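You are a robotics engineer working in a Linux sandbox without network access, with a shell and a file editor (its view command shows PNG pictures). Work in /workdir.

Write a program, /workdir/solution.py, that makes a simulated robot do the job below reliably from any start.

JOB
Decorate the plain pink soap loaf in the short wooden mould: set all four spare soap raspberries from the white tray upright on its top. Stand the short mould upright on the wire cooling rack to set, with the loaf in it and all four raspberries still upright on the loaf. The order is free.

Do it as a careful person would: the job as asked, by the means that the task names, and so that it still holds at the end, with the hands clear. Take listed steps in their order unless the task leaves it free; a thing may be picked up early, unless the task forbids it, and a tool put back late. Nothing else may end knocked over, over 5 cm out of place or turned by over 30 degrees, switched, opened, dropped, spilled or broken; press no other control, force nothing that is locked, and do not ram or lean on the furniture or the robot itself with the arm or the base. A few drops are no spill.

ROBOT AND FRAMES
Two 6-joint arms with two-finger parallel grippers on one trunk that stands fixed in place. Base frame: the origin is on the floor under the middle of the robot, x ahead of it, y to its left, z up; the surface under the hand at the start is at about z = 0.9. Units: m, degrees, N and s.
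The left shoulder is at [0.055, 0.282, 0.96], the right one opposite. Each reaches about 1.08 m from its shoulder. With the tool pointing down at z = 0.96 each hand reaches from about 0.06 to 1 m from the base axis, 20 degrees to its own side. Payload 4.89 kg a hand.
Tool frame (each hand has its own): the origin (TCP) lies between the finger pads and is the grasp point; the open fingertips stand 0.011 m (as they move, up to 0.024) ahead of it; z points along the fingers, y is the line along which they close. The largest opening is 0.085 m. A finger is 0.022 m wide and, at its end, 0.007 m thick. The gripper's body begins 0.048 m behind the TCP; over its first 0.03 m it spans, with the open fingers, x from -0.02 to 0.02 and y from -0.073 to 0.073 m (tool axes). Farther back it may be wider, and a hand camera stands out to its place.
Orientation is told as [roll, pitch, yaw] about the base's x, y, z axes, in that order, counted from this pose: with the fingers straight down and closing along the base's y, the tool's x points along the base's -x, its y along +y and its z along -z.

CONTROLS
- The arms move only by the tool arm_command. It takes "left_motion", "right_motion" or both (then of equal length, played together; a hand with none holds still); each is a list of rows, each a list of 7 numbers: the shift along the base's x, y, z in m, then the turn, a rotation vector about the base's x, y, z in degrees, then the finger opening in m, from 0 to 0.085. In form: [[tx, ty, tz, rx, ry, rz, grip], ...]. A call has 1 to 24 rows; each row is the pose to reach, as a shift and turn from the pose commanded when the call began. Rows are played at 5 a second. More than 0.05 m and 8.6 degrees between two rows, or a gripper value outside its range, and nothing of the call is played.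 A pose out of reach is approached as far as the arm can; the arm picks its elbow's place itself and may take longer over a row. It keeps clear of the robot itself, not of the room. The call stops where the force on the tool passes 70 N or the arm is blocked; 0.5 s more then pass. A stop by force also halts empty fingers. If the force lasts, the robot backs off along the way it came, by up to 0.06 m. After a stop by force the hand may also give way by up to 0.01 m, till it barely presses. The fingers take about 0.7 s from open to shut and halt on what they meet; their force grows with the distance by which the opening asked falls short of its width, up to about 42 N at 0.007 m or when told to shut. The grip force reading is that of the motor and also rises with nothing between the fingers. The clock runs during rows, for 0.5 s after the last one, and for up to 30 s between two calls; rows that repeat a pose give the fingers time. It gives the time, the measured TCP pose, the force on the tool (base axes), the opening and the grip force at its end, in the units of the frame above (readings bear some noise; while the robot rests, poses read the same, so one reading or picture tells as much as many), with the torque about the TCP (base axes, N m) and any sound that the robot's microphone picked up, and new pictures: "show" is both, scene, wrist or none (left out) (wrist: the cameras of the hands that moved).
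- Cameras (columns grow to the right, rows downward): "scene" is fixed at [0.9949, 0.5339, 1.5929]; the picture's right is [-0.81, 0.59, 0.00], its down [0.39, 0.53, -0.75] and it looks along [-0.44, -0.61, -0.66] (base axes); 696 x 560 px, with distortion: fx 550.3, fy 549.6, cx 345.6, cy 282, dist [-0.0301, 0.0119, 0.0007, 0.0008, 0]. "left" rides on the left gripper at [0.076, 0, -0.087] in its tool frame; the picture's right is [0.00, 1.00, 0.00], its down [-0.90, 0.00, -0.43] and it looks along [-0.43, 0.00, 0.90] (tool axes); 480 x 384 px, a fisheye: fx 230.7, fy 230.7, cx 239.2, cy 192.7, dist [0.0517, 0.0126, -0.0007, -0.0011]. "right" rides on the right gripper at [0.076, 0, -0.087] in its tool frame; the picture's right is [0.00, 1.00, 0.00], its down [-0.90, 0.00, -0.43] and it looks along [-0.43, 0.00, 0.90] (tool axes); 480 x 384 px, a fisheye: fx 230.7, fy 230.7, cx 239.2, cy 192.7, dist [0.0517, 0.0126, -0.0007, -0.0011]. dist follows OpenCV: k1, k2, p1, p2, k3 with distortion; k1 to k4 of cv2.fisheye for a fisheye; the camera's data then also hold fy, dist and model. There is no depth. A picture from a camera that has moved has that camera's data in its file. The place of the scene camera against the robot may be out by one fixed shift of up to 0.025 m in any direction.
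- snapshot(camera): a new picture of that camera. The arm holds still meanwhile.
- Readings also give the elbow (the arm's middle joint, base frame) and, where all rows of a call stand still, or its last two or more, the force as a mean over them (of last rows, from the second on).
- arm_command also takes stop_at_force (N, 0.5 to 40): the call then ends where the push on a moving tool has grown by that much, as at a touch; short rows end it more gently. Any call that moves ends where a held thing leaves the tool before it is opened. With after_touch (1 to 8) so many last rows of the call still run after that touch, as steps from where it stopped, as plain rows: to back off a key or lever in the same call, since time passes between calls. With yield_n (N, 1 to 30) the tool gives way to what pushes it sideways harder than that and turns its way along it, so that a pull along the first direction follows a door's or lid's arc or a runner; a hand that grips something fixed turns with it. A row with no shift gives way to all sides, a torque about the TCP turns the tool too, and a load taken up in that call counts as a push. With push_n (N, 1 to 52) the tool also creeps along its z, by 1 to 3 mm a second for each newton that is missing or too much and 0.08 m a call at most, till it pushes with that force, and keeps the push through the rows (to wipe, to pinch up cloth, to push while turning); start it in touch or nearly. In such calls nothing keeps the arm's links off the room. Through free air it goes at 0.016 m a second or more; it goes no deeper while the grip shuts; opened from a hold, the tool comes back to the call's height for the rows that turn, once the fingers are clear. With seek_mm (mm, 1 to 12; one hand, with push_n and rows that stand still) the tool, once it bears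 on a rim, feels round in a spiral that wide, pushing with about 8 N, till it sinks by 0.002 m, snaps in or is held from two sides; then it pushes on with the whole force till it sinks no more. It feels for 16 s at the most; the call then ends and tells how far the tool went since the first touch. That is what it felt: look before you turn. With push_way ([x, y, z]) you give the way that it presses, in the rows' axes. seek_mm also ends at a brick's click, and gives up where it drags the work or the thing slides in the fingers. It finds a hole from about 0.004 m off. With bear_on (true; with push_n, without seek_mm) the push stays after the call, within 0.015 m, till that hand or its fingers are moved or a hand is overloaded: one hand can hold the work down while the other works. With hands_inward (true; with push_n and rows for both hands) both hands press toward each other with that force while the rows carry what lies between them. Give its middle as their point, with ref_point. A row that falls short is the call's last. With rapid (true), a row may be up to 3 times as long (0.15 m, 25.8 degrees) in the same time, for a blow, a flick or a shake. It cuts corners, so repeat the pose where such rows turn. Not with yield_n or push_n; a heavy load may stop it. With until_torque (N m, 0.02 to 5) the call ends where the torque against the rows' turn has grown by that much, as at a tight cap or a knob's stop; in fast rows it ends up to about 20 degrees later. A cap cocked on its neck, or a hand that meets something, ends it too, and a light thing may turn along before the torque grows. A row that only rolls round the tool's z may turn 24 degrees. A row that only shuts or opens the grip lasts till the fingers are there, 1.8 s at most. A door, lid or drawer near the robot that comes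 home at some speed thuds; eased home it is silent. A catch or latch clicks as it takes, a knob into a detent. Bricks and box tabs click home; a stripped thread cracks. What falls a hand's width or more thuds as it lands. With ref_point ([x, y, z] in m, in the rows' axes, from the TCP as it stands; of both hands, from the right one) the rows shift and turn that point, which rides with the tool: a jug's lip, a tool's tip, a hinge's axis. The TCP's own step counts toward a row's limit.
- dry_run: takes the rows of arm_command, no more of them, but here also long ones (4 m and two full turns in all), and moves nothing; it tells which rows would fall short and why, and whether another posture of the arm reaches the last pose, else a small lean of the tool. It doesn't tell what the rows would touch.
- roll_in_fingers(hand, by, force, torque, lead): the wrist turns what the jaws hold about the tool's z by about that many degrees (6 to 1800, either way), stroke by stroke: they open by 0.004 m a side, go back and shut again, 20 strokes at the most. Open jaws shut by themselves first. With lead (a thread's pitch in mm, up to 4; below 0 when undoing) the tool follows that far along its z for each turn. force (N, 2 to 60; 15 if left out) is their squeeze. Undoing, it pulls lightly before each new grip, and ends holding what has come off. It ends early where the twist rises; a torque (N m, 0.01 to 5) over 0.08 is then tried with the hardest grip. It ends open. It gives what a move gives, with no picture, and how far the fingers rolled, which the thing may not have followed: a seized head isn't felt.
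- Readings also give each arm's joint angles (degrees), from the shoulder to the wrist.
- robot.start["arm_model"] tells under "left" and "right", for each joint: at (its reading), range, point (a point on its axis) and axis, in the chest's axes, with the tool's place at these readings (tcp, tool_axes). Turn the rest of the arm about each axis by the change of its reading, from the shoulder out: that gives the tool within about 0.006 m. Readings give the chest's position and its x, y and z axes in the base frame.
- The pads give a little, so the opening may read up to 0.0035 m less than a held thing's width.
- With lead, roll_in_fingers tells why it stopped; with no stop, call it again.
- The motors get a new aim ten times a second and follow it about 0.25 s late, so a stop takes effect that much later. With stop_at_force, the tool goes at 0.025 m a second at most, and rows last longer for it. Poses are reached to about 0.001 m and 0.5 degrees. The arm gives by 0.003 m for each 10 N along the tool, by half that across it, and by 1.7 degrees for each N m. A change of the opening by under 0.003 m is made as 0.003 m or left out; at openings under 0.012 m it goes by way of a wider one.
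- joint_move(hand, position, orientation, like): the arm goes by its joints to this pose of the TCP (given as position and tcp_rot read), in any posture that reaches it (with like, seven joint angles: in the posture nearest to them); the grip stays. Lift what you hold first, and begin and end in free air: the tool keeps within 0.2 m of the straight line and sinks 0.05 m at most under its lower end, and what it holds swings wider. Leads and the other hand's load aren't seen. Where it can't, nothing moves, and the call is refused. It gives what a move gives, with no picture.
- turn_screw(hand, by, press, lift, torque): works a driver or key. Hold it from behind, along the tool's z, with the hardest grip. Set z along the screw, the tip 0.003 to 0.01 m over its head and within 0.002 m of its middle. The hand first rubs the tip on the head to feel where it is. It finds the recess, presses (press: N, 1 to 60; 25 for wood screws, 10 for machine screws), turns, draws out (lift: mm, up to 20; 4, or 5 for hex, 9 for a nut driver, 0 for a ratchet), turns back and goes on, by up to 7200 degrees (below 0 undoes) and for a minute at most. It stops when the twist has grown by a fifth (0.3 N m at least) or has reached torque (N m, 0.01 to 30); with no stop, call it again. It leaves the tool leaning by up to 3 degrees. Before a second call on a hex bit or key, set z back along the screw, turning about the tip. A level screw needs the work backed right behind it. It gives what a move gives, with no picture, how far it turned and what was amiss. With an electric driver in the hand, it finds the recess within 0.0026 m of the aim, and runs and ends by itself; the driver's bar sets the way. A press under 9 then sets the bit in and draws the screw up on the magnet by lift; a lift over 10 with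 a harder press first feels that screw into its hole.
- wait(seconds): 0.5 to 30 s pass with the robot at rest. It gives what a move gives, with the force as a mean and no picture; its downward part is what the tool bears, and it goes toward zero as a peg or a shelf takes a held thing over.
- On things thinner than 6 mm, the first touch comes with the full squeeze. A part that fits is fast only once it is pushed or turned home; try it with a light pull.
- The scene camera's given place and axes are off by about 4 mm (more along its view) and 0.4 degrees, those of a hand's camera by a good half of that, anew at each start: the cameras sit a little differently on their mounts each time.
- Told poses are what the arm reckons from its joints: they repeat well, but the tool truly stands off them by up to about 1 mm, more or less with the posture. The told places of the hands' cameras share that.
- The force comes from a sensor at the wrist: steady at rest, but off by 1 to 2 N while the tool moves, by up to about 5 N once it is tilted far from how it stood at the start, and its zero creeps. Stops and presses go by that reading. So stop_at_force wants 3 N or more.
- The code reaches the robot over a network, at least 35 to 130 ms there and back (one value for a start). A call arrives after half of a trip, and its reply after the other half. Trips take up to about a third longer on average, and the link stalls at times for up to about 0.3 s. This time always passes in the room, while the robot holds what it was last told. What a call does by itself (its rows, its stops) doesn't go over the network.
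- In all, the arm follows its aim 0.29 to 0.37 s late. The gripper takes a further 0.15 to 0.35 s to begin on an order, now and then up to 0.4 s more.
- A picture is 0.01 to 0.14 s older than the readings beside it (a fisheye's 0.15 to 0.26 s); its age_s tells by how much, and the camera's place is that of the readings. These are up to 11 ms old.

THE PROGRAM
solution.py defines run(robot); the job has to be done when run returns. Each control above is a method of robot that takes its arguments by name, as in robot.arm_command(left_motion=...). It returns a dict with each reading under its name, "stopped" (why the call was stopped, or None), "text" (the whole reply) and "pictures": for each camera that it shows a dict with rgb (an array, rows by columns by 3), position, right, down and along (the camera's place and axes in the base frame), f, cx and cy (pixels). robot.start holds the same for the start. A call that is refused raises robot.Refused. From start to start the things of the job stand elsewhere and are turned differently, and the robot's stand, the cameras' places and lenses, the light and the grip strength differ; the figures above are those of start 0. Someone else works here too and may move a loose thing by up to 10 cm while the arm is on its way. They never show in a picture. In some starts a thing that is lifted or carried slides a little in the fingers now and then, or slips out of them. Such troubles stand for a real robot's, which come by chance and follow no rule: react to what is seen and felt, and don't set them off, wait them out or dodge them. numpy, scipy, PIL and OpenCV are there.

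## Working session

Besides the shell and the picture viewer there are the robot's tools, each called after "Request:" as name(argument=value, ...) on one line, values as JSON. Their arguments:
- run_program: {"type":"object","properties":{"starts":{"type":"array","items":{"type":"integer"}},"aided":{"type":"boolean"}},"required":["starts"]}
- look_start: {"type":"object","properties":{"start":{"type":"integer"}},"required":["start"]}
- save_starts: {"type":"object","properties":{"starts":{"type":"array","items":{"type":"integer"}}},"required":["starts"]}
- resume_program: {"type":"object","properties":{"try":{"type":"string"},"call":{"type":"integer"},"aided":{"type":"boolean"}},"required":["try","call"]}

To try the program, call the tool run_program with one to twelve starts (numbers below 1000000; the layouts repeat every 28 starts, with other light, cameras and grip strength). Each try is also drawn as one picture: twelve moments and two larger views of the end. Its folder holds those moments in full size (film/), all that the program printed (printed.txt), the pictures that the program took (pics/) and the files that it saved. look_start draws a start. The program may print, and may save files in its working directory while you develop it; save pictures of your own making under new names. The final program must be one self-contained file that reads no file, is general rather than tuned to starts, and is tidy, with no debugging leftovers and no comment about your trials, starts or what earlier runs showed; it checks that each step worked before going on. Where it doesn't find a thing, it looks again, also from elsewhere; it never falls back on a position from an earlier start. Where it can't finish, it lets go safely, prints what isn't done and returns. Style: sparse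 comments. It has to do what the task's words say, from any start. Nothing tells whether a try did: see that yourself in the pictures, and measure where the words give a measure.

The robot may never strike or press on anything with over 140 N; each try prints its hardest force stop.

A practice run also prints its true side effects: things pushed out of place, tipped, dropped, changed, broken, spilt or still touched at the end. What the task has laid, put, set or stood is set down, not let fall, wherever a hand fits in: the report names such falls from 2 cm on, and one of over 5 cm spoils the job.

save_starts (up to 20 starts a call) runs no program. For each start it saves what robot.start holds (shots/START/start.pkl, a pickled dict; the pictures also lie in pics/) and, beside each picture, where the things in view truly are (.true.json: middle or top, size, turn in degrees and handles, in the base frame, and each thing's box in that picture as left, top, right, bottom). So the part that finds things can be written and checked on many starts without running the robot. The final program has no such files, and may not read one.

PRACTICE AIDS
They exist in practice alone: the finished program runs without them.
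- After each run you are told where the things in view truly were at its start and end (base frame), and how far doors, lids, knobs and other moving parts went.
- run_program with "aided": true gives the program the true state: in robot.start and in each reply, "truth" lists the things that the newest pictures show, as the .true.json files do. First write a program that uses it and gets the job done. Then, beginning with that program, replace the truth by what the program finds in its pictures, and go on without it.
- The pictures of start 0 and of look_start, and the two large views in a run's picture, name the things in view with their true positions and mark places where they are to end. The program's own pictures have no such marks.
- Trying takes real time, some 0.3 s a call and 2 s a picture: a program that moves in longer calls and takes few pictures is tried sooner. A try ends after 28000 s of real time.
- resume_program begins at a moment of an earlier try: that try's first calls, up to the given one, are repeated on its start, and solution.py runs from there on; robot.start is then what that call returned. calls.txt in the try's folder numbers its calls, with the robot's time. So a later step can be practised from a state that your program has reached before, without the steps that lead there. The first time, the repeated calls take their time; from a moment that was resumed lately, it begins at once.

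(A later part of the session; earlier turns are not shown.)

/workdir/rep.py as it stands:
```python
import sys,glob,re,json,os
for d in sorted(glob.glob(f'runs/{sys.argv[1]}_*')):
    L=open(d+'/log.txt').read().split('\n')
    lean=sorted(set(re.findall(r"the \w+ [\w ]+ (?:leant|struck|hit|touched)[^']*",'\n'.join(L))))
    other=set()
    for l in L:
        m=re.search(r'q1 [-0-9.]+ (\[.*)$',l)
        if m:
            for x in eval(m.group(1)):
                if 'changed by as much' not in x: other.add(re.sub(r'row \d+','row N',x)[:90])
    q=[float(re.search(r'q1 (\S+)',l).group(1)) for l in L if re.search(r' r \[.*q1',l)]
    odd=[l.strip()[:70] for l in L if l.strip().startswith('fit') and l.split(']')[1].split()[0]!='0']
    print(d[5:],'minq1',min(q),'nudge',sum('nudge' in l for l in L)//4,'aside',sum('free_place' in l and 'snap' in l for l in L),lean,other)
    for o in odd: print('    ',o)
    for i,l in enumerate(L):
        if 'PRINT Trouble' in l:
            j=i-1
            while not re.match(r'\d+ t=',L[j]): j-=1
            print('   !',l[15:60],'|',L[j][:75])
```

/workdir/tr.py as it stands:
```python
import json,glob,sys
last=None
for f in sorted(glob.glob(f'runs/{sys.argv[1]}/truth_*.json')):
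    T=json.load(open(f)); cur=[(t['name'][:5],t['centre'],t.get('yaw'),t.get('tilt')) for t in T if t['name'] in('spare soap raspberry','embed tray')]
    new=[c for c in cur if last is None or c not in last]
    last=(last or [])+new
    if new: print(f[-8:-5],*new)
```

Request:
run_program(starts=[10,24,4,13], aided=true)

```text
start 10: the program ran to its end; ended at 951 s after 505 calls; force stops 0; side effects: none; picture: runs/013_start10/film.png
truly, at the start (base frame, m): spare soap raspberry middle [0.727, 0.043, 0.91], turned 103.0 degrees; top of the plain soap loaf top [0.888, 0.13, 0.956], turned 4.0 degrees; spare soap raspberry middle [0.631, 0.079, 0.91], turned 5.0 degrees; spare soap raspberry middle [0.731, 0.135, 0.91], turned 161.0 degrees; spare soap raspberry middle [0.675, 0.129, 0.91], turned -2.0 degrees; short soap mould middle [0.888, 0.13, 0.931], turned 4.0 degrees; drying rack top [0.438, -0.15, 0.918], turned -90.0 degrees; cooling rack middle [0.438, -0.15, 0.909], turned -90.0 degrees; lifting ribbon middle [0.69, -0.276, 0.924], its own corners [[0.717, -0.32, 0.979], [0.75, -0.293, 0.979], [0.626, -0.221, 0.9], [0.608, -0.259, 0.9]], 74% lying open; embed tray middle [0.668, 0.09, 0.905], turned -90.0 degrees; soap raspberry middle [0.718, -0.337, 0.984], turned -51.0 degrees; soap raspberry middle [0.759, -0.299, 0.984], turned -51.0 degrees; soap raspberry middle [0.749, -0.347, 0.985], turned -51.0 degrees; soap raspberry middle [0.769, -0.326, 0.983], turned -51.0 degrees; leaf nozzle middle [0.669, -0.383, 0.91], turned 67.0 degrees; soap raspberry middle [0.756, -0.383, 0.984], turned -51.0 degrees
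truly, at the end (base frame, m): spare soap raspberry middle [0.415, -0.079, 0.983], turned -96.0 degrees; top of the plain soap loaf top [0.434, -0.08, 0.974], turned 0.0 degrees; spare soap raspberry middle [0.452, -0.079, 0.983], turned 38.0 degrees; spare soap raspberry middle [0.377, -0.08, 0.983], turned -9.0 degrees; spare soap raspberry middle [0.491, -0.079, 0.983], turned -51.0 degrees; short soap mould middle [0.434, -0.08, 0.949], turned 0.0 degrees; drying rack top [0.438, -0.15, 0.918], turned -90.0 degrees; embed tray middle [0.668, 0.09, 0.905], turned -90.0 degrees; soap raspberry middle [0.718, -0.337, 0.984], turned -51.0 degrees
truly, parts that move: alcohol spray trigger turns from 0 (shut) to 20 (open) degrees: -0 at the start, -0 to -0 on the way, -0 at the end
Trouble: dropped on purpose
Trouble: dropped on purpose
Trouble: dropped on purpose
Trouble: dropped on purpose
Done: the mould stands on the rack with four raspberries upright on the loaf.

start 24: the program ran to its end; ended at 1118 s after 587 calls; force stops 0; side effects: none; picture: runs/013_start24/film.png
truly, at the start (base frame, m): spare soap raspberry middle [0.7, 0.067, 0.91], turned -80.0 degrees; top of the plain soap loaf top [0.85, 0.145, 0.956], turned 4.0 degrees; spare soap raspberry middle [0.632, 0.129, 0.91], turned -29.0 degrees; spare soap raspberry middle [0.672, 0.112, 0.91], turned 58.0 degrees; spare soap raspberry middle [0.614, 0.066, 0.91], turned 52.0 degrees; short soap mould middle [0.85, 0.145, 0.931], turned 4.0 degrees; drying rack top [0.42, -0.213, 0.918], turned -95.0 degrees; cooling rack middle [0.42, -0.213, 0.909], turned -95.0 degrees; embed tray middle [0.63, 0.105, 0.905], turned -90.0 degrees; lifting ribbon middle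 [0.69, -0.326, 0.924], its own corners [[0.717, -0.37, 0.979], [0.75, -0.343, 0.979], [0.626, -0.271, 0.9], [0.608, -0.309, 0.9]], 74% lying open; soap raspberry middle [0.718, -0.387, 0.984], turned -51.0 degrees; plain soap loaf middle [0.85, 0.145, 0.933], turned 4.0 degrees; soap raspberry middle [0.759, -0.349, 0.984], turned -51.0 degrees
truly, at the end (base frame, m): spare soap raspberry middle [0.413, -0.115, 0.983], turned 169.0 degrees; top of the plain soap loaf top [0.432, -0.115, 0.974], turned 0.0 degrees; spare soap raspberry middle [0.489, -0.115, 0.983], turned 175.0 degrees; spare soap raspberry middle [0.451, -0.115, 0.983], turned -97.0 degrees; spare soap raspberry middle [0.374, -0.115, 0.983], turned 37.0 degrees; short soap mould middle [0.432, -0.115, 0.949], turned 0.0 degrees; drying rack top [0.42, -0.213, 0.918], turned -95.0 degrees; embed tray middle [0.63, 0.104, 0.905], turned -90.0 degrees; soap raspberry middle [0.718, -0.387, 0.984], turned -51.0 degrees
truly, parts that move: alcohol spray trigger turns from 0 (shut) to 20 (open) degrees: -0 at the start, -0 to -0 on the way, -0 at the end
Trouble: the left hand fell short of its goal
Trouble: dropped on purpose
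Trouble: dropped on purpose
Trouble: dropped on purpose
Done: the mould stands on the rack with four raspberries upright on the loaf.

start 4: the program ran to its end; ended at 948 s after 504 calls; force stops 0; side effects: none; picture: runs/013_start4/film.png
truly, at the start (base frame, m): spare soap raspberry middle [0.737, 0.209, 0.91], turned 135.0 degrees; top of the plain soap loaf top [0.9, 0.214, 0.956], turned 4.0 degrees; spare soap raspberry middle [0.638, 0.168, 0.91], turned 145.0 degrees; spare soap raspberry middle [0.674, 0.126, 0.91], turned 96.0 degrees; spare soap raspberry middle [0.73, 0.125, 0.91], turned 167.0 degrees; short soap mould middle [0.9, 0.214, 0.931], turned 4.0 degrees; drying rack top [0.448, -0.052, 0.918], turned 1.0 degrees; cooling rack middle [0.448, -0.052, 0.909], turned 1.0 degrees; embed tray middle [0.68, 0.174, 0.905], turned -90.0 degrees; lifting ribbon middle [0.74, -0.226, 0.924], its own corners [[0.767, -0.271, 0.979], [0.8, -0.244, 0.979], [0.676, -0.171, 0.9], [0.658, -0.21, 0.9]], 74% lying open; soap raspberry middle [0.768, -0.287, 0.984], turned -51.0 degrees; soap raspberry middle [0.809, -0.249, 0.984], turned -51.0 degrees; soap raspberry middle [0.799, -0.297, 0.985], turned -51.0 degrees
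truly, at the end (base frame, m): spare soap raspberry middle [0.394, -0.05, 0.983], turned 22.0 degrees; top of the plain soap loaf top [0.452, -0.05, 0.974], turned 1.0 degrees; spare soap raspberry middle [0.432, -0.049, 0.983], turned -4.0 degrees; spare soap raspberry middle [0.508, -0.049, 0.983], turned -114.0 degrees; spare soap raspberry middle [0.472, -0.05, 0.983], turned 127.0 degrees; short soap mould middle [0.452, -0.05, 0.949], turned 1.0 degrees; drying rack top [0.448, -0.052, 0.918], turned 1.0 degrees; embed tray middle [0.68, 0.174, 0.905], turned -90.0 degrees; plain soap loaf middle [0.452, -0.05, 0.951], turned 1.0 degrees
truly, parts that move: alcohol spray trigger turns from 0 (shut) to 20 (open) degrees: -0 at the start, -0 to -0 on the way, -0 at the end; top left unit drawer slides from 0 (shut) to 475 (open) mm: 0 at the start, 0 to 0 on the way, 0 at the end; second left unit drawer slides from 0 (shut) to 475 (open) mm: 0 at the start, 0 to 0 on the way, 0 at the end
Trouble: dropped on purpose
Trouble: a move stopped: stopped in row 22 (left hand): the held thing left the tool; the commanded pose is now the measured one
Trouble: dropped on purpose
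Trouble: dropped on purpose
Trouble: a move stopped: stopped in row 17 (left hand): the held thing left the tool; the commanded pose is now the measured one
Trouble: a move stopped: stopped in row 5 (left hand): the held thing left the tool; the commanded pose is now the measured one
Done: the mould stands on the rack with four raspberries upright on the loaf.

start 13: the program ran to its end; ended at 1201 s after 738 calls; force stops 0; side effects: spare berry tipped; picture: runs/013_start13/film.png
truly, at the start (base frame, m): spare soap raspberry middle [0.692, 0.116, 0.91], turned -49.0 degrees; top of the plain soap loaf top [0.85, 0.177, 0.956], turned 4.0 degrees; spare soap raspberry middle [0.681, 0.186, 0.91], turned -63.0 degrees; spare soap raspberry middle [0.592, 0.133, 0.91], turned 90.0 degrees; spare soap raspberry middle [0.641, 0.12, 0.91], turned 61.0 degrees; short soap mould middle [0.85, 0.177, 0.931], turned 4.0 degrees; drying rack top [0.35, -0.076, 0.918], turned -88.0 degrees; cooling rack middle [0.35, -0.076, 0.909], turned -88.0 degrees; embed tray middle [0.63, 0.137, 0.905], turned -90.0 degrees
truly, at the end (base frame, m): spare soap raspberry middle [0.329, -0.08, 0.983], turned -142.0 degrees; top of the plain soap loaf top [0.348, -0.079, 0.974], turned 3.0 degrees; spare soap raspberry middle [0.405, -0.077, 0.983], turned -95.0 degrees; spare soap raspberry middle [0.292, -0.082, 0.983], turned -64.0 degrees; spare soap raspberry middle [0.296, 0.003, 0.926], turned -119.0 degrees; short soap mould middle [0.348, -0.079, 0.949], turned 3.0 degrees; drying rack top [0.35, -0.076, 0.918], turned -88.0 degrees; embed tray middle [0.63, 0.137, 0.905], turned -90.0 degrees; soap raspberry middle [0.718, -0.337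, 0.984], turned -51.0 degrees
truly, parts that move: alcohol spray trigger turns from 0 (shut) to 20 (open) degrees: -0 at the start, -0 to -0 on the way, -0 at the end; top left unit drawer slides from 0 (shut) to 475 (open) mm: 0 at the start, 0 to 0 on the way, 0 at the end; second left unit drawer slides from 0 (shut) to 475 (open) mm: 0 at the start, 0 to 0 on the way, 0 at the end
Trouble: dropped on purpose
Trouble: the raspberry has moved
Trouble: dropped on purpose
Trouble: a move stopped: stopped in row 6 (left hand): the held thing left the tool; the commanded pose is now the measured one
Trouble: dropped on purpose
Trouble: dropped on purpose
Trouble: a move stopped: stopped in row 2 (left hand): the held thing left the tool; the commanded pose is now the measured one
Trouble: a raspberry is not in sight
Trouble: a raspberry is not in sight
Trouble: a raspberry is not in sight
Trouble: a raspberry is not in sight
Trouble: a raspberry is not in sight
Trouble: a raspberry is not in sight
Trouble: a raspberry is not in sight
Not done: the mould is on the rack, and 1 of the four raspberries are not upright on the loaf.
```

```bash
cd /workdir && python rep.py 013 | grep -v "dropped on" | cut -c1-170; python tr.py 013_start13 | cut -c1-150; grep -n DROP runs/013_start13/log.txt
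```

```text
013_start10 minq1 -18.0 nudge 2 aside 5 [] set()
     fit 1 [ 0.4449 -0.0953  0.9825] 105 96 [ 7.41  1.28 99.   99.  ]
     fit 3 [ 0.4451 -0.0958  0.9825] 105 96 [4.3  2.33 4.23 6.61]
     fit 3 [0.6119 0.0607 0.9105] 105 29 [5.47 2.07 4.81 6.08]
     fit 3 [0.7122 0.1776 0.9085] 105 91 [3.98 1.66 4.17 5.8 ]
     fit 3 [0.4529 0.1559 0.9085] 105 242 [6.41 3.01 6.35 7.5 ]
013_start13 minq1 -17.9 nudge 0 aside 6 [] {'stopped in row N (left hand): the held thing left the tool; the commanded pose is now the '}
     fit 1 [ 0.3226 -0.0909  0.9825] 105 117 [ 7.73  2.38 99.   99.  ]
     fit 3 [ 0.3227 -0.0916  0.9825] 105 127 [7.53 4.16 5.36 7.89]
     fit 3 [0.6809 0.1042 0.9105] 133 134 [5.53 3.5  1.59 5.32]
     fit 3 [0.6807 0.1046 0.9105] 133 135 [5.49 3.78 1.12 4.92]
     fit 3 [0.493  0.2338 0.9085] 105 269 [4.35 2.19 4.7  4.22]
     fit 3 [0.4729 0.3128 0.9085] 105 220 [5.4  2.02 5.92 7.05]
     fit 3 [0.6219 0.226  0.9085] 105 101 [4.83 2.42 4.27 6.52]
     fit 3 [0.3902 0.0532 0.9265] 105 180 [4.54 1.36 4.   5.82]
   ! the raspberry has moved | 66 t=126.1 move<travel<hover l [0.592, 0.132, 0.9663] [-0.1, 0.0, 30.0] F [
   ! a move stopped: stopped in row 6 (left hand): | 111 t=214.0 move<carry<set_aside l [0.4007, 0.0724, 0.9696] [-0.3, -13.1, 1
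   ! a move stopped: stopped in row 2 (left hand): | 263 t=507.9 move<carry<place l [0.4767, 0.3154, 0.9698] [0.0, 0.1, 30.2] F 
   ! a raspberry is not in sight | 526 t=950.6 move<travel<loose_spots l [0.4538, -0.2458, 1.1206] [0.0, -0.2,
   ! a raspberry is not in sight | 561 t=991.5 move<travel<loose_spots l [0.4538, -0.2455, 1.1192] [-0.3, 0.0,
   ! a raspberry is not in sight | 596 t=1032.4 move<travel<loose_spots l [0.4537, -0.2458, 1.1195] [-0.4, -0.
   ! a raspberry is not in sight | 631 t=1073.2 move<travel<loose_spots l [0.4536, -0.2468, 1.12] [0.3, 0.0, 4
   ! a raspberry is not in sight | 666 t=1114.1 move<travel<loose_spots l [0.454, -0.2468, 1.1196] [0.2, -0.2,
   ! a raspberry is not in sight | 701 t=1155.3 move<travel<loose_spots l [0.4538, -0.2459, 1.1196] [0.0, 0.3,
   ! a raspberry is not in sight | 736 t=1196.2 move<travel<loose_spots l [0.4541, -0.2461, 1.1199] [-0.3, 0.1
013_start24 minq1 -17.8 nudge 0 aside 8 [] {'left hand out of reach, approached as far as the arm can: row N (row N: joint 3 at its end'}
     fit 1 [ 0.4516 -0.1265  0.9825] 105 88 [ 8.11  1.88 99.   99.  ]
     fit 3 [ 0.4522 -0.1271  0.9825] 105 89 [5.27 2.89 5.75 8.21]
     fit 3 [0.5732 0.0717 0.9105] 133 42 [3.78 3.06 1.4  3.21]
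     fit 3 [0.5732 0.0716 0.9105] 133 43 [6.81 5.04 1.71 5.86]
     fit 3 [0.4817 0.1394 0.9085] 105 274 [4.58 1.96 4.35 4.38]
     fit 3 [0.6914 0.1962 0.9085] 133 91 [4.97 3.77 2.18 5.73]
     fit 3 [0.4884 0.2231 0.9085] 105 270 [4.84 2.61 4.71 4.49]
     fit 3 [ 0.5902 -0.057   0.9085] 133 7 [5.08 4.57 1.55 5.77]
     fit 3 [0.4894 0.2221 0.9085] 105 264 [3.1  1.79 1.9  2.91]
     fit 3 [0.4774 0.1352 0.9085] 105 271 [6.05 3.1  5.6  6.22]
   ! the left hand fell short of its goal | 55 t=103.2 move<travel<place l [0.5886, -0.0573, 1.04] [-0.3, 47.1, 6.6] F 
013_start4 minq1 -17.7 nudge 0 aside 6 [] {'heard: thud', 'stopped in row N (left hand): the held thing left the tool; the commanded pose is now the '}
     fit 3 [0.6312 0.1412 0.9105] 133 16 [5.36 3.9  2.25 4.84]
     fit 3 [0.6313 0.1411 0.9105] 133 15 [5.84 4.46 1.89 6.29]
     fit 3 [0.5039 0.0331 0.9265] 133 93 [5.85 4.02 3.77 6.69]
     fit 3 [0.4501 0.1999 0.9085] 105 261 [4.77 2.38 4.52 4.56]
     fit 3 [0.6665 0.2644 0.9085] 133 90 [5.31 4.22 2.51 6.18]
     fit 3 [0.4518 0.2099 0.9085] 105 275 [4.5  2.64 4.7  4.67]
     fit 3 [0.4366 0.2101 0.9085] 105 278 [4.38 2.42 4.46 4.75]
   ! a move stopped: stopped in row 22 (left hand) | 84 t=171.5 move<travel<place l [0.5689, 0.041, 1.0493] [0.2, 24.8, -5.4] F 
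   ! a move stopped: stopped in row 17 (left hand) | 166 t=333.7 move<carry<set_aside l [0.4877, 0.195, 0.9697] [0.3, -0.2, -78.
   ! a move stopped: stopped in row 5 (left hand): | 419 t=796.2 move<carry<set_aside l [0.3957, 0.2293, 0.9699] [0.2, -6.6, 90.
002 ('spare', [0.692, 0.116, 0.91], -49.0, 0) ('spare', [0.681, 0.186, 0.91], -63.0, 0) ('spare', [0.592, 0.133, 0.91], 90.0, 0) ('spare', [0.641, 0.1
061 ('spare', [0.296, 0.003, 0.926], -119.0, 133)
067 ('spare', [0.643, 0.103, 0.91], 90.0, 0)
089 ('spare', [0.323, -0.092, 0.982], -3.0, 105)
116 ('spare', [0.39, 0.053, 0.926], 55.0, 105)
142 ('spare', [0.68, 0.104, 0.91], -75.0, 133)
170 ('spare', [0.622, 0.225, 0.908], -139.0, 105) ('spare', [0.681, 0.105, 0.91], -75.0, 133)
203 ('spare', [0.492, 0.235, 0.908], 29.0, 105)
239 ('spare', [0.476, 0.316, 0.908], -69.0, 0)
268 ('spare', [0.473, 0.313, 0.908], -41.0, 105)
304 ('spare', [0.489, 0.237, 0.908], -21.0, 0)
333 ('spare', [0.293, -0.082, 1.013], -63.0, 5)
340 ('spare', [0.292, -0.082, 0.983], -64.0, 0)
378 ('spare', [0.491, 0.237, 0.908], -67.0, 0)
407 ('spare', [0.406, -0.077, 1.013], -95.0, 0)
414 ('spare', [0.405, -0.077, 0.983], -95.0, 0)
458 ('spare', [0.482, 0.195, 0.908], -114.0, 0)
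487 ('spare', [0.33, -0.079, 1.012], -142.0, 0)
494 ('spare', [0.329, -0.08, 0.983], -142.0, 0)
100:DROP 0 [ 0.2972 -0.0104] 92.85002906133163 52.305198437186704
153:DROP 1 [ 0.3192 -0.1029] 92.51578623973487 49.133889214905295
231:DROP 2 [0.6923 0.094 ] 134.5 49.17878408387294
272:DROP 3 [0.6216 0.2156] 90 55.03723129373153
```

View /workdir/runs/013_start13/film.png

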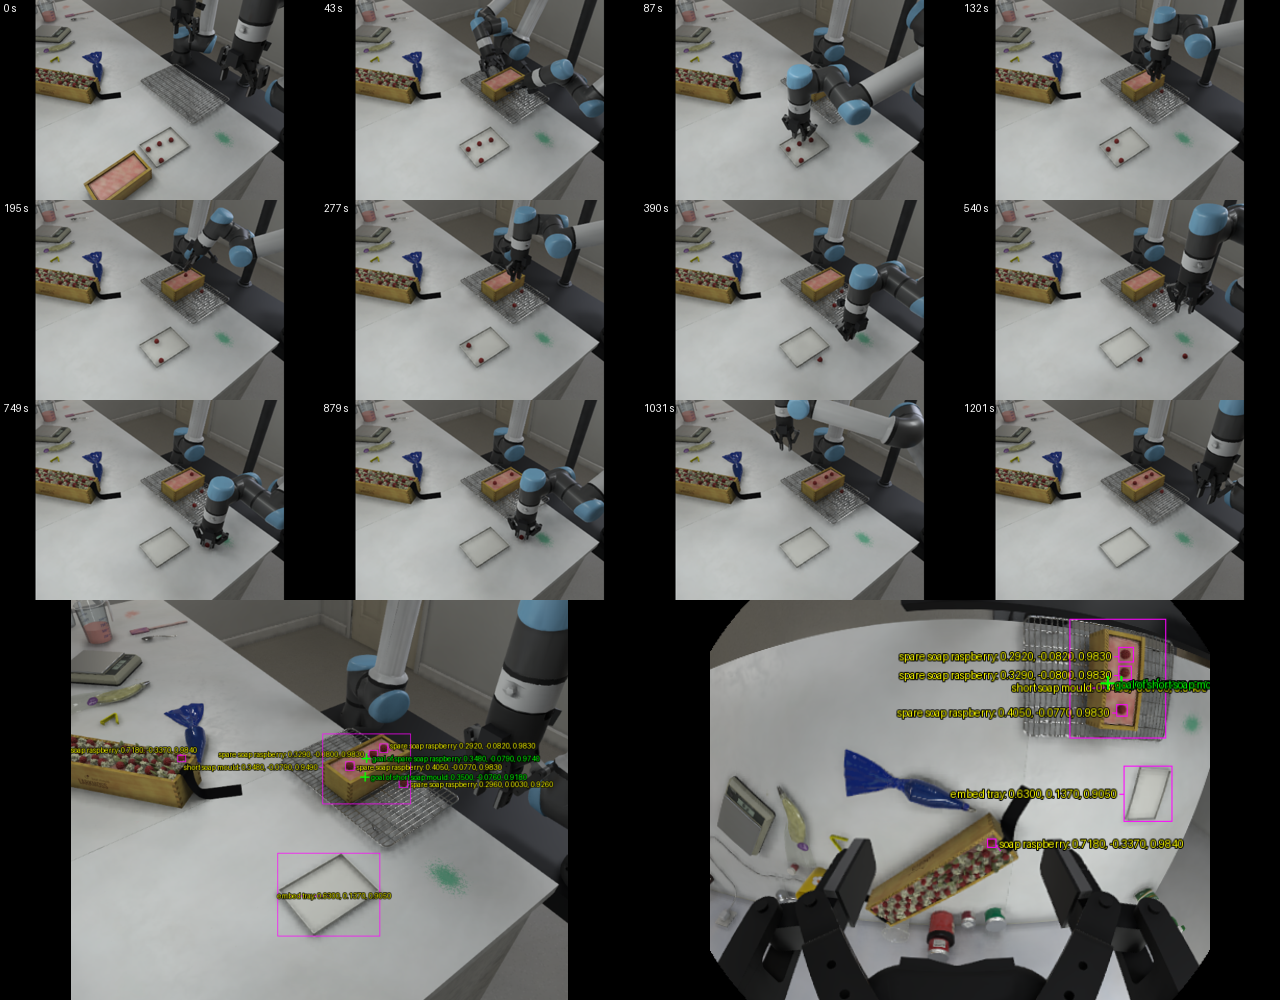

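```bash
cd /workdir && cat per.py
```

```text
import contextlib
import itertools

import cv2
import numpy as np
from scipy.optimize import least_squares
from scipy.spatial.transform import Rotation as Rot

TABLE = 0.9
RACK, RACK_TOP = np.array([0.40, 0.26]), TABLE + 0.018
MOULD, MOULD_HEIGHT, WALL = np.array([0.20, 0.10]), 0.062, 0.009
LOAF, LOAF_HEIGHT = np.array([0.179, 0.080]), 0.056
TRAY, TRAY_FLOOR, TRAY_RIM = np.array([0.162, 0.122]), TABLE + 0.002, TABLE + 0.010
TRAY_WALL = 0.002
BERRY_RADIUS, BERRY_WAIST, BERRY_MIDDLE = 0.0095, 0.0055, 0.0085
BERRY_SHAPE = np.array([[0.3, 2, 5, 8, 11, 14, 16, 16.7], [8.3, 9.4, 9.6, 9.1, 8, 5.9, 3, 0]]) / 1000
UPRIGHT, ON_SIDE, ON_SHOULDER, ON_TIP = 0, 105, 133, 180


def axes(yaw):
    c, s = np.cos(np.radians(yaw)), np.sin(np.radians(yaw))
    return np.array([[c, s], [-s, c]])


def wrap(angle, period):
    return (angle + period / 2) % period - period / 2


def lift(xy, z):
    xy = np.asarray(xy, float)
    return np.concatenate([xy[..., :2], np.full(xy.shape[:-1] + (1,), z)], -1)


def grid(centre, half, step):
    g = np.arange(-half, half + step / 2, step)
    return np.stack(np.meshgrid(g, g, indexing="ij"), -1) + np.asarray(centre)[:2]


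class Box:
    """A rectangle on the table: middle, yaw of its long side, size and the height it stands on."""

    def __init__(self, xy, yaw, size, z=TABLE):
        self.xy, self.yaw, self.size, self.z = np.array(xy[:2], float), yaw, size, z

    def local(self, points):
        return (np.asarray(points)[..., :2] - self.xy) @ axes(self.yaw).T

    def world(self, points):
        return np.asarray(points) @ axes(self.yaw) + self.xy

    def outside(self, points):
        return (np.abs(self.local(points)) - self.size / 2).max(-1)

    def outline(self, grow=0.0, n=12):
        t, one = np.linspace(-1, 1, n, endpoint=False), np.ones(n)
        unit = np.vstack([np.c_[t, -one], np.c_[one, t], np.c_[-t, one], np.c_[-one, -t]])
        return self.world(unit * (self.size / 2 + grow))


class View:
    """A hand camera's picture with its geometry and colour measures."""

    def __init__(self, picture, white, mount=np.zeros(6)):
        self.picture = picture
        self.focal = np.array([picture["f"], picture["fy"]])
        self.centre = np.array([picture["cx"], picture["cy"]])
        self.remount(mount)
        rgb = cv2.GaussianBlur(picture["rgb"].astype(np.float32), (0, 0), 0.7) / np.float32(white) + 6
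        self.red = np.log(rgb[..., 0] / rgb[..., 1])
        self.yellow = np.log(rgb[..., 1] / rgb[..., 2])
        self.light = np.log(rgb.mean(2))
        v, u = np.indices(self.red.shape)
        low = v > self.centre[1] + 0.03 * self.focal[1]
        dark = self.light < np.percentile(self.light[~low], 75) - 1.0
        fingers = cv2.erode((low & dark & (self.red < 0.3)).astype(np.uint8), np.ones((5, 5)))
        fingers = cv2.dilate(fingers, np.ones((15, 15))) > 0
        self.valid = ~fingers & (np.hypot(u - self.centre[0], v - self.centre[1]) < 1.1 * self.focal[0])
        self.valid[:2] = self.valid[:, :2] = self.valid[:, -2:] = self.valid[int(self.centre[1] + 0.4 * self.focal[1]):] = False

    def remount(self, mount):
        told = np.array([self.picture[k] for k in ("right", "down", "along")], float)
        self.origin = np.array(self.picture["position"], float) + mount[:3] @ told
        self.axes = Rot.from_rotvec(mount[3:]).as_matrix() @ told

    def bend(self, angle):
        return 1 + np.polyval([*self.picture["dist"][::-1], 0], angle ** 2)

    def project(self, points):
        q = (np.asarray(points, float) - self.origin) @ self.axes.T
        radius = np.hypot(q[..., 0], q[..., 1]) + 1e-12
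        angle = np.minimum(np.arctan2(radius, q[..., 2]), 1.6)
        return q[..., :2] * (angle * self.bend(angle) / radius)[..., None] * self.focal + self.centre

    def rays(self, pixels):
        m = (np.asarray(pixels, float) - self.centre) / self.focal
        angle = radius = np.linalg.norm(m, axis=-1) + 1e-12
        for _ in range(10):
            angle = radius / self.bend(angle)
        return np.concatenate([m * (np.sin(angle) / radius)[..., None], np.cos(angle)[..., None]], -1) @ self.axes

    def meet(self, rays, z):
        return self.origin + rays * ((z - self.origin[2]) / np.minimum(rays[..., 2], -0.02))[..., None]

    def sample(self, image, points):
        pixels = self.project(points).astype(np.float32)
        flat = pixels.reshape(-1, pixels.shape[-2], 2)
        return cv2.remap(image.astype(np.float32), flat, None, cv2.INTER_LINEAR).reshape(pixels.shape[:-1])

    def sees(self, points):
        return self.sample(self.valid, points) > 0.99

    def blobs(self, mask, least):
        found, _ = cv2.findContours((mask & self.valid).astype(np.uint8), cv2.RETR_EXTERNAL, cv2.CHAIN_APPROX_NONE)
        inner = cv2.erode(self.valid.astype(np.uint8), np.ones((3, 3))) > 0
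        return [(c[:, 0], inner[c[:, 0, 1], c[:, 0, 0]]) for c in found if cv2.contourArea(c) >= least]


def white_of(picture):
    rgb = cv2.blur(picture["rgb"].astype(np.float32), (5, 5))[10:200:3, 40:-40:3].reshape(-1, 3) + 1
    rgb = rgb[rgb.mean(1) >= np.percentile(rgb.mean(1), 60)]
    return np.median(rgb / rgb.mean(1)[:, None], 0)


def find_mould(view):
    """Fits the pink loaf's outline, as far as the mould's rim leaves it in sight."""
    best = None
    for contour, free in view.blobs((view.red - view.yellow > 0.09) & (view.red > 0.12), 250):
        rays = view.rays(contour)
        middle, sides, yaw = cv2.minAreaRect(view.meet(rays, TABLE + LOAF_HEIGHT)[:, :2].astype(np.float32))
        if free.mean() < 0.6 or not (0.1 < max(sides) < 0.27 and 0.05 < min(sides) < 0.13):
            continue
        rays = rays[free]

        def misfit(p):
            loaf = Box(p[:2], p[3], LOAF).outside(view.meet(rays, p[2] + LOAF_HEIGHT))
            rim = Box(p[:2], p[3], MOULD - 2 * WALL).outside(view.meet(rays, p[2] + MOULD_HEIGHT))
            return np.r_[np.maximum(loaf, rim) + p[4], 0.05 * (p[2] - TABLE), p[4] - 0.001]

        guess = [*middle, TABLE, yaw + 90 * (sides[1] > sides[0]), 0.001]
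        bounds = [-np.inf, -np.inf, TABLE - 0.012, -np.inf, -0.001], [np.inf, np.inf, RACK_TOP + 0.015, np.inf, 0.003]
        fit = least_squares(misfit, guess, bounds=bounds, loss="soft_l1", f_scale=0.001, x_scale=[1, 1, 1, 500, 1])
        mould = Box(fit.x[:2], wrap(fit.x[3], 180), MOULD, fit.x[2])
        rim = lift(mould.outline(-WALL / 2), mould.z + MOULD_HEIGHT)
        mould.seen = view.sees(rim).mean()
        wood = (view.sample(view.yellow, rim) > 0.25)[view.sees(rim)].sum() / len(rim)
        error = np.percentile(np.abs(fit.fun), 70)
        if wood > max(0.45, 0.75 * mould.seen) and error < 0.003:
            if best is None or mould.seen > best.seen:
                best = mould
    return best


def best_box(score, cells, size, band, yaws):
    """Places a rectangle on a map of cell scores; band(image, width, height) rates it at every place."""
    step, middle = cells[1, 0, 0] - cells[0, 0, 0], (len(cells) - 1) / 2
    best = None
    for yaw in yaws:
        turn = axes(yaw).T[::-1, ::-1]
        warp = np.c_[turn, middle - turn @ [middle, middle]]
        turned = cv2.warpAffine(score.astype(np.float32), warp, score.shape,
                                flags=cv2.INTER_LINEAR | cv2.WARP_INVERSE_MAP, borderMode=cv2.BORDER_REPLICATE)
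        rating = band(turned, size / step)
        at = np.unravel_index(rating.argmax(), rating.shape)
        if best is None or rating[at] > best[0]:
            best = rating[at], (np.array(at) - middle) * step @ axes(yaw) + cells.mean((0, 1)), yaw
    return Box(best[1], wrap(best[2], 180), size), best[0]


def block(image, size):
    rows, columns = np.round(np.asarray(size) / 2).astype(int) * 2 + 1
    return cv2.boxFilter(image, -1, (int(columns), int(rows)), normalize=False, borderType=cv2.BORDER_CONSTANT)


def find_rack(views, last=None):
    """Looks for a rack-sized patch of fine grey lines; where it is hidden, its last known place counts."""
    cells = grid((0.5, -0.05), 0.6, 0.004)
    points, votes, count, window = lift(cells, RACK_TOP), 0, 0, np.ones((5, 5))
    for view in views:
        light = np.exp(view.light - np.percentile(view.light[view.valid], 80))
        lines = cv2.morphologyEx(light, cv2.MORPH_CLOSE, window) - cv2.morphologyEx(light, cv2.MORPH_OPEN, window)
        tint = cv2.blur(np.abs(view.red) + np.abs(view.yellow), (3, 3)) > 0.25
        near = np.linalg.norm(points - view.origin, axis=-1) < 1.8 * (view.origin[2] - RACK_TOP)
        seen = view.sees(points) & near & (view.sample(cv2.dilate(tint.astype(np.uint8), window), points) == 0)
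        energy = cv2.morphologyEx(cv2.blur(view.sample(lines, points), (3, 3)), cv2.MORPH_OPEN, np.ones((9, 9)))
        level = 0.007 + np.percentile(lines[view.valid], 25)
        votes, count = votes + seen * np.clip(2 * np.log((energy + 1e-5) / level), -1, 1), count + seen
    score = np.where(count > 0, votes / np.maximum(count, 1), 0.5 * (last.outside(cells) < 0) if last else 0)

    def rate(image, size):
        return cv2.GaussianBlur(2 * block(image, size + 2) - block(image, size + 12), (0, 0), 1.5)

    rack, _ = best_box(score, cells, RACK, rate, np.arange(0, 180, 4))
    rack, _ = best_box(score, cells, RACK, rate, rack.yaw + np.arange(-3, 3.1, 0.5))
    inside = (rack.outside(cells) < -0.01) & (count > 0)
    rack.seen = np.any([view.sees(lift(rack.outline(0.01), RACK_TOP)) for view in views], 0).mean()
    rack.z = RACK_TOP
    return rack if inside.sum() * 0.004 ** 2 > 0.3 * RACK.prod() and score[inside].mean() > 0.6 else None


def across(ray):
    side = np.cross(ray, [0.6, 0.8, 0.05])
    side /= np.linalg.norm(side)
    return np.array([side, np.cross(ray, side)])


def fan(n):
    angle = np.arange(n) * 2 * np.pi / n
    return np.c_[np.cos(angle), np.sin(angle)]


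class Spot:
    """A raspberry in one picture: its outline, and its middle if it rests at the given height."""

    def __init__(self, view, pixel, edge, floor):
        self.view, self.pixel, self.edge, self.floor = view, pixel, edge, floor

    @property
    def point(self):
        return self.view.meet(self.view.rays(self.pixel), self.floor + BERRY_WAIST)


def trace(view, pixel, floor):
    radii, ways = np.arange(0, 0.0166, 0.0005), fan(32)
    for _ in range(2):
        ray = view.rays(pixel)
        middle, plane = view.meet(ray, floor + BERRY_WAIST), across(ray)
        points = middle + (ways @ plane)[:, None] * radii[:, None]
        red = view.sample(view.red, points)
        inner, outer = np.median(red[:, :12]), np.median(red[:, -4:])
        above = red - (outer + 0.35 * (inner - outer))
        last = len(radii) - 1 - np.argmax(above[:, ::-1] > 0, 1)
        good = np.flatnonzero((last > 8) & (last < len(radii) - 5) & view.sees(points)[:, :26].all(1))
        if len(good) < 16 or inner < 0.6 or inner - outer < 0.3:
            return None
        a, b = above[good, last[good]], above[good, last[good] + 1]
        edge = ways[good] * (radii[last[good]] + 0.0005 * a / (a - b))[:, None]
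        circle = least_squares(lambda p: np.linalg.norm(edge - p[:2], axis=1) - p[2], [0, 0, BERRY_RADIUS],
                               loss="soft_l1", f_scale=0.0005)
        pixel = view.project(middle + circle.x[:2] @ plane)
    spot = Spot(view, pixel, view.project(middle + edge @ plane), floor)
    around = middle + lift(0.026 * ways, 0)
    spot.alone = (view.sample(np.abs(view.red) + np.abs(view.yellow), around) < 0.2).mean() > 0.4
    spot.radius = circle.x[2]
    return spot if 0.8 < spot.radius / BERRY_RADIUS < 1.25 else None


def find_berries(view, floor_at):
    mask = cv2.morphologyEx(((view.red > 0.56) & (view.yellow < 0.25) & view.valid).astype(np.uint8), cv2.MORPH_CLOSE, np.ones((3, 3)))
    depth = cv2.GaussianBlur(cv2.distanceTransform(mask, cv2.DIST_L2, 5), (0, 0), 0.8)
    peaks = np.argwhere((depth >= cv2.dilate(depth, np.ones((5, 5)))) & (depth > 1.8))
    spots = []
    for v, u in sorted(peaks, key=lambda p: -depth[tuple(p)]):
        ray = view.rays([u, v])
        if ray[2] > -0.25:
            continue
        floor = floor_at(view, ray)
        point = view.meet(ray, floor + BERRY_WAIST)
        size = depth[v, u] / view.focal[0] * np.linalg.norm(point - view.origin) / BERRY_RADIUS
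        spot = trace(view, np.array([u, v], float), floor) if 0.45 < size < 1.4 else None
        if spot and all(np.linalg.norm(spot.point - other.point) > 0.01 for other in spots):
            spots.append(spot)
    return spots


def calibrate(groups):
    """Finds how the camera sits on its mount from things of known height seen in several pictures."""
    def misfit(mount):
        gaps = [mount / np.repeat([0.003, 0.006], 3)]
        for group in groups:
            for spot in group:
                spot.view.remount(mount)
            points = np.array([spot.point[:2] for spot in group])
            gaps.append((points - points.mean(0)).ravel() / 0.0004)
        return np.concatenate(gaps)

    fit = least_squares(misfit, np.zeros(6), loss="soft_l1", x_scale=0.003)
    misfit(fit.x)
    return fit.x


def find_tray(view):
    """From above the tray its shaded inner walls end in a bright rim on all four sides."""
    step = 0.001
    cells = grid(view.origin, 0.17, step)
    points = lift(cells, TRAY_RIM)
    plain = view.sample(cv2.dilate(np.abs(view.red) + np.abs(view.yellow), np.ones((3, 3))), points) < 0.2
    light = np.where(view.sees(points) & plain, view.sample(view.light, points), np.nan)
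    outward = np.sign(np.arange(len(cells)) - len(cells) // 2)[:, None]

    def sides(image, size):
        rise = np.tanh(np.nan_to_num(np.gradient(image, axis=0)) * outward / 0.04).astype(np.float32)
        lines, half = block(rise, (0, size[1])) / size[1], int(round(size[0] / 2))
        return np.roll(lines, half, 0), np.roll(lines, -half, 0)

    def rate(image, size):
        four = np.array([*sides(image, size), *(side.T for side in sides(image.T, size[::-1]))])
        return (four.sum(0) + 2 * four.min(0)) / 6

    inner = TRAY - 2 * TRAY_WALL
    tray, _ = best_box(light, cells, inner, rate, np.arange(0, 180, 2))
    tray, rating = best_box(light, cells, inner, rate, tray.yaw + np.arange(-1.5, 1.6, 0.25))
    tray.rating = rating
    return tray if rating > 0.45 else None


class Berry:
    """A raspberry's middle, the height it rests on, its tilt and where its tip points."""

    def __init__(self, xy, floor, tilt=UPRIGHT, heading=0.0):
        self.point, self.floor, self.tilt, self.heading = lift(xy, floor + BERRY_MIDDLE), floor, tilt, heading
        self.xy = self.point[:2]
        self.axis = np.r_[np.sin(np.radians(tilt)) * axes(heading)[0], np.cos(np.radians(tilt))]


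def fit_berry(spots, costs=None):
    """Matches the raspberry's shape, in each way that it can rest, to its outlines."""
    heights, radii = BERRY_SHAPE
    ways, start, floor = fan(48), spots[0].point, spots[0].floor
    sights = []
    for spot in spots:
        ray, rays = spot.view.rays(spot.pixel), spot.view.rays(spot.edge)
        sights.append((spot.view.origin, ray, rays / (rays @ ray)[:, None], ways @ across(ray)))

    def misfit(p, tilt):
        berry = Berry(p[:2], floor + p[2], tilt, p[3])
        gaps = [[1.5 * p[2]]]
        for origin, ray, rays, normals in sights:
            edge = origin + rays * ((berry.point - origin) @ ray) - berry.point
            along = (normals @ berry.axis)[:, None]
            reach = (along * (heights - BERRY_MIDDLE) + np.sqrt(np.abs(1 - along ** 2)) * radii).max(1)
            gap = (edge @ normals.T - reach).max(1)
            gaps.append(gap - 0.7 * gap.mean())
        return np.concatenate(gaps) * 1000

    fits = []
    for tilt in (UPRIGHT, ON_SIDE, ON_SHOULDER, ON_TIP) if len(spots) > 1 else (UPRIGHT, ON_SIDE):
        for heading in range(0, 360, 90) if tilt % 180 else [0]:
            fit = least_squares(misfit, [*start[:2], 0, heading], args=(tilt,), loss="soft_l1", f_scale=0.6,
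                                x_scale=[1e-3, 1e-3, 1e-3, 20], max_nfev=15, ftol=1e-3)
            fits.append((fit.cost / len(spots), Berry(fit.x[:2], floor, tilt, fit.x[3] * bool(tilt % 180))))
    if costs is not None: costs += [min([f[0] for f in fits if f[1].tilt == t] or [99]) for t in (0, 105, 133, 180)]
    return min(fits, key=lambda fit: fit[0] * (0.75 if fit[1].tilt == UPRIGHT else 1))[1]


def mould_is_there(view, mould):
    rim = lift(mould.outline(-WALL / 2), mould.z + MOULD_HEIGHT)
    loaf = lift(mould.outline(-0.025), mould.z + LOAF_HEIGHT)
    wood = view.sample(view.yellow, rim)[view.sees(rim)] > 0.25
    pink = view.sample(view.red - view.yellow, loaf)[view.sees(loaf)] > 0.07
    return min(len(wood), len(pink)) > 8 and wood.mean() > 0.7 and pink.mean() > 0.9


def bare_table(view, cells):
    """For each cell, how far the plain table top extends around it."""
    points = lift(cells, TABLE)
    light = cv2.GaussianBlur(view.light, (0, 0), 1.2)
    lines = cv2.morphologyEx(light, cv2.MORPH_GRADIENT, np.ones((3, 3)))
    plain = (lines < 0.07) & (np.abs(view.red) + np.abs(view.yellow) < 0.2) & (light > np.percentile(light, 75) - 0.6)
    free = np.pad((view.sample(plain, points) > 0.9) & view.sees(points), 1).astype(np.uint8)
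    return cv2.distanceTransform(free, cv2.DIST_L2, 5)[1:-1, 1:-1] * (cells[1, 0, 0] - cells[0, 0, 0])
```

```bash
cd /workdir && cat mot.py
```

```text
HANDS = ("left", "right")
DOWN = np.diag([-1.0, 1.0, -1.0])
CAMERA = np.array([0.076, 0.0, -0.087])
WIDE, AJAR, PINCH = 0.085, 0.028, 0.0135
TIP = 0.024
CLEAR = TABLE + 0.14


class Trouble(Exception):
    """A step did not work out."""


def turn_of(pose):
    return Rot.from_euler("ZXY", pose[3:], degrees=True)


def frame(pose):
    return turn_of(pose).as_matrix() @ DOWN


def pose_at(point, yaw=0.0, lean=0.0, roll=0.0, part=(0, 0, 0)):
    """The pose (x, y, z, yaw, roll, lean) that brings a part of the tool to a point."""
    pose = np.array([0, 0, 0, yaw, roll, lean], float)
    pose[:3] = point - frame(pose) @ part
    return pose


def raised(pose, by):
    return pose + [0, 0, by, 0, 0, 0]


def eased(count):
    t = np.arange(1, count + 1) / count
    return t * t * (3 - 2 * t)


class Arms:
    """Moves the hands to poses in the base frame and takes their pictures."""

    def __init__(self, robot):
        self.robot, self.now = robot, robot.start
        self.aim = {hand: np.zeros(6) for hand in HANDS}
        self.aim = {hand: self.pose(hand) for hand in HANDS}
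        self.grip = {hand: WIDE for hand in HANDS}
        self.white = {hand: white_of(robot.start["pictures"][hand]) for hand in HANDS}
        self.mount = {hand: np.zeros(6) for hand in HANDS}

    def pose(self, hand):
        angles = Rot.from_euler("xyz", self.now[hand + "_tcp_rot"], degrees=True).as_euler("ZXY", degrees=True)
        angles[0] = self.aim[hand][3] + wrap(angles[0] - self.aim[hand][3], 360)
        return np.r_[self.now[hand + "_position"], angles]

    def force(self, hand):
        return np.array(self.now[hand + "_force"], float)

    def view(self, hand, reply):
        return View(reply["pictures"][hand], self.white[hand], self.mount[hand])

    def look(self, hand="left"):
        return self.view(hand, self.robot.snapshot(camera=hand))

    def rows(self, hand, poses):
        base = self.aim[hand]
        return [np.r_[pose[:3] - base[:3], (turn_of(pose) * turn_of(base).inv()).as_rotvec(degrees=True),
                      self.grip[hand]].tolist() for pose in poses]

    def reaches(self, hand, *poses):
        stops = [self.aim[hand], *poses]
        path = [a + (b - a) * t for a, b in zip(stops, stops[1:]) for t in (0.25, 0.5, 0.75, 1)]
        reply = self.robot.dry_run(**{hand + "_motion": self.rows(hand, path)})
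        return "row " not in str(reply.get(hand + " hand would fall short", ""))

    def play(self, paths, pressing=False, **options):
        """Plays lists of poses and tells why it stopped early, if it did."""
        for first in range(0, len(next(iter(paths.values()))), 24):
            parts = {hand: path[first:first + 24] for hand, path in paths.items()}
            self.now = self.robot.arm_command(
                **{hand + "_motion": self.rows(hand, part) for hand, part in parts.items()}, **options)
            stopped = self.now["stopped"]
            for hand, part in parts.items():
                if not stopped:
                    self.aim[hand] = part[-1]
                if stopped or not pressing:
                    self.aim[hand] = self.pose(hand)
            if stopped:
                return stopped
        return None

    def move(self, step=0.04, turn=6.5, pressing=False, guard=None, **goals):
        count = 1
        for hand, goal in goals.items():
            change = goal - self.aim[hand]
            count = max(count, 1.5 * np.linalg.norm(change[:3]) / step, 1.5 * np.linalg.norm(change[3:]) / turn)
        shares = np.r_[eased(int(np.ceil(count))), 1]
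        paths = {hand: [self.aim[hand] + (goal - self.aim[hand]) * s for s in shares] for hand, goal in goals.items()}
        stopped = self.play(paths, pressing, **({"stop_at_force": guard} if guard else {}))
        if stopped:
            raise Trouble(f"a move stopped: {stopped}")
        for hand, goal in goals.items():
            miss = self.pose(hand) - goal
            if not pressing and (np.linalg.norm(miss[:3]) > 0.008 or np.abs(miss[3:]).max() > 4):
                raise Trouble(f"the {hand} hand fell short of its goal")

    def travel(self, **goals):
        """Goes up, across and down."""
        for poses in (self.aim, goals):
            high = {hand: raised(poses[hand], max(CLEAR - poses[hand][2], 0)) for hand in goals}
            if any(np.abs(high[hand] - self.aim[hand]).max() > 0.004 for hand in goals):
                self.move(**high)
        if any(goal[2] < CLEAR - 0.004 for goal in goals.values()):
            self.move(step=0.025, **goals)

    def fingers(self, width, hand="left"):
        self.grip[hand] = width
        self.play({hand: [self.aim[hand]] * 4})
        return self.now[hand + "_grip_width"]

    def touch(self, goal, step):
        """Creeps toward a pose with the left hand; True if it met something on the way."""
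        start = self.aim["left"]
        count = int(np.linalg.norm((goal - start)[:3]) / step) + 1
        path = [start + (goal - start) * k / count for k in range(1, count + 1)]
        return bool(self.play({"left": path}, pressing=True, stop_at_force=3.5))

    def holding(self):
        return self.grip["left"] == PINCH and self.now["left_grip_width"] > PINCH + 0.0015
```

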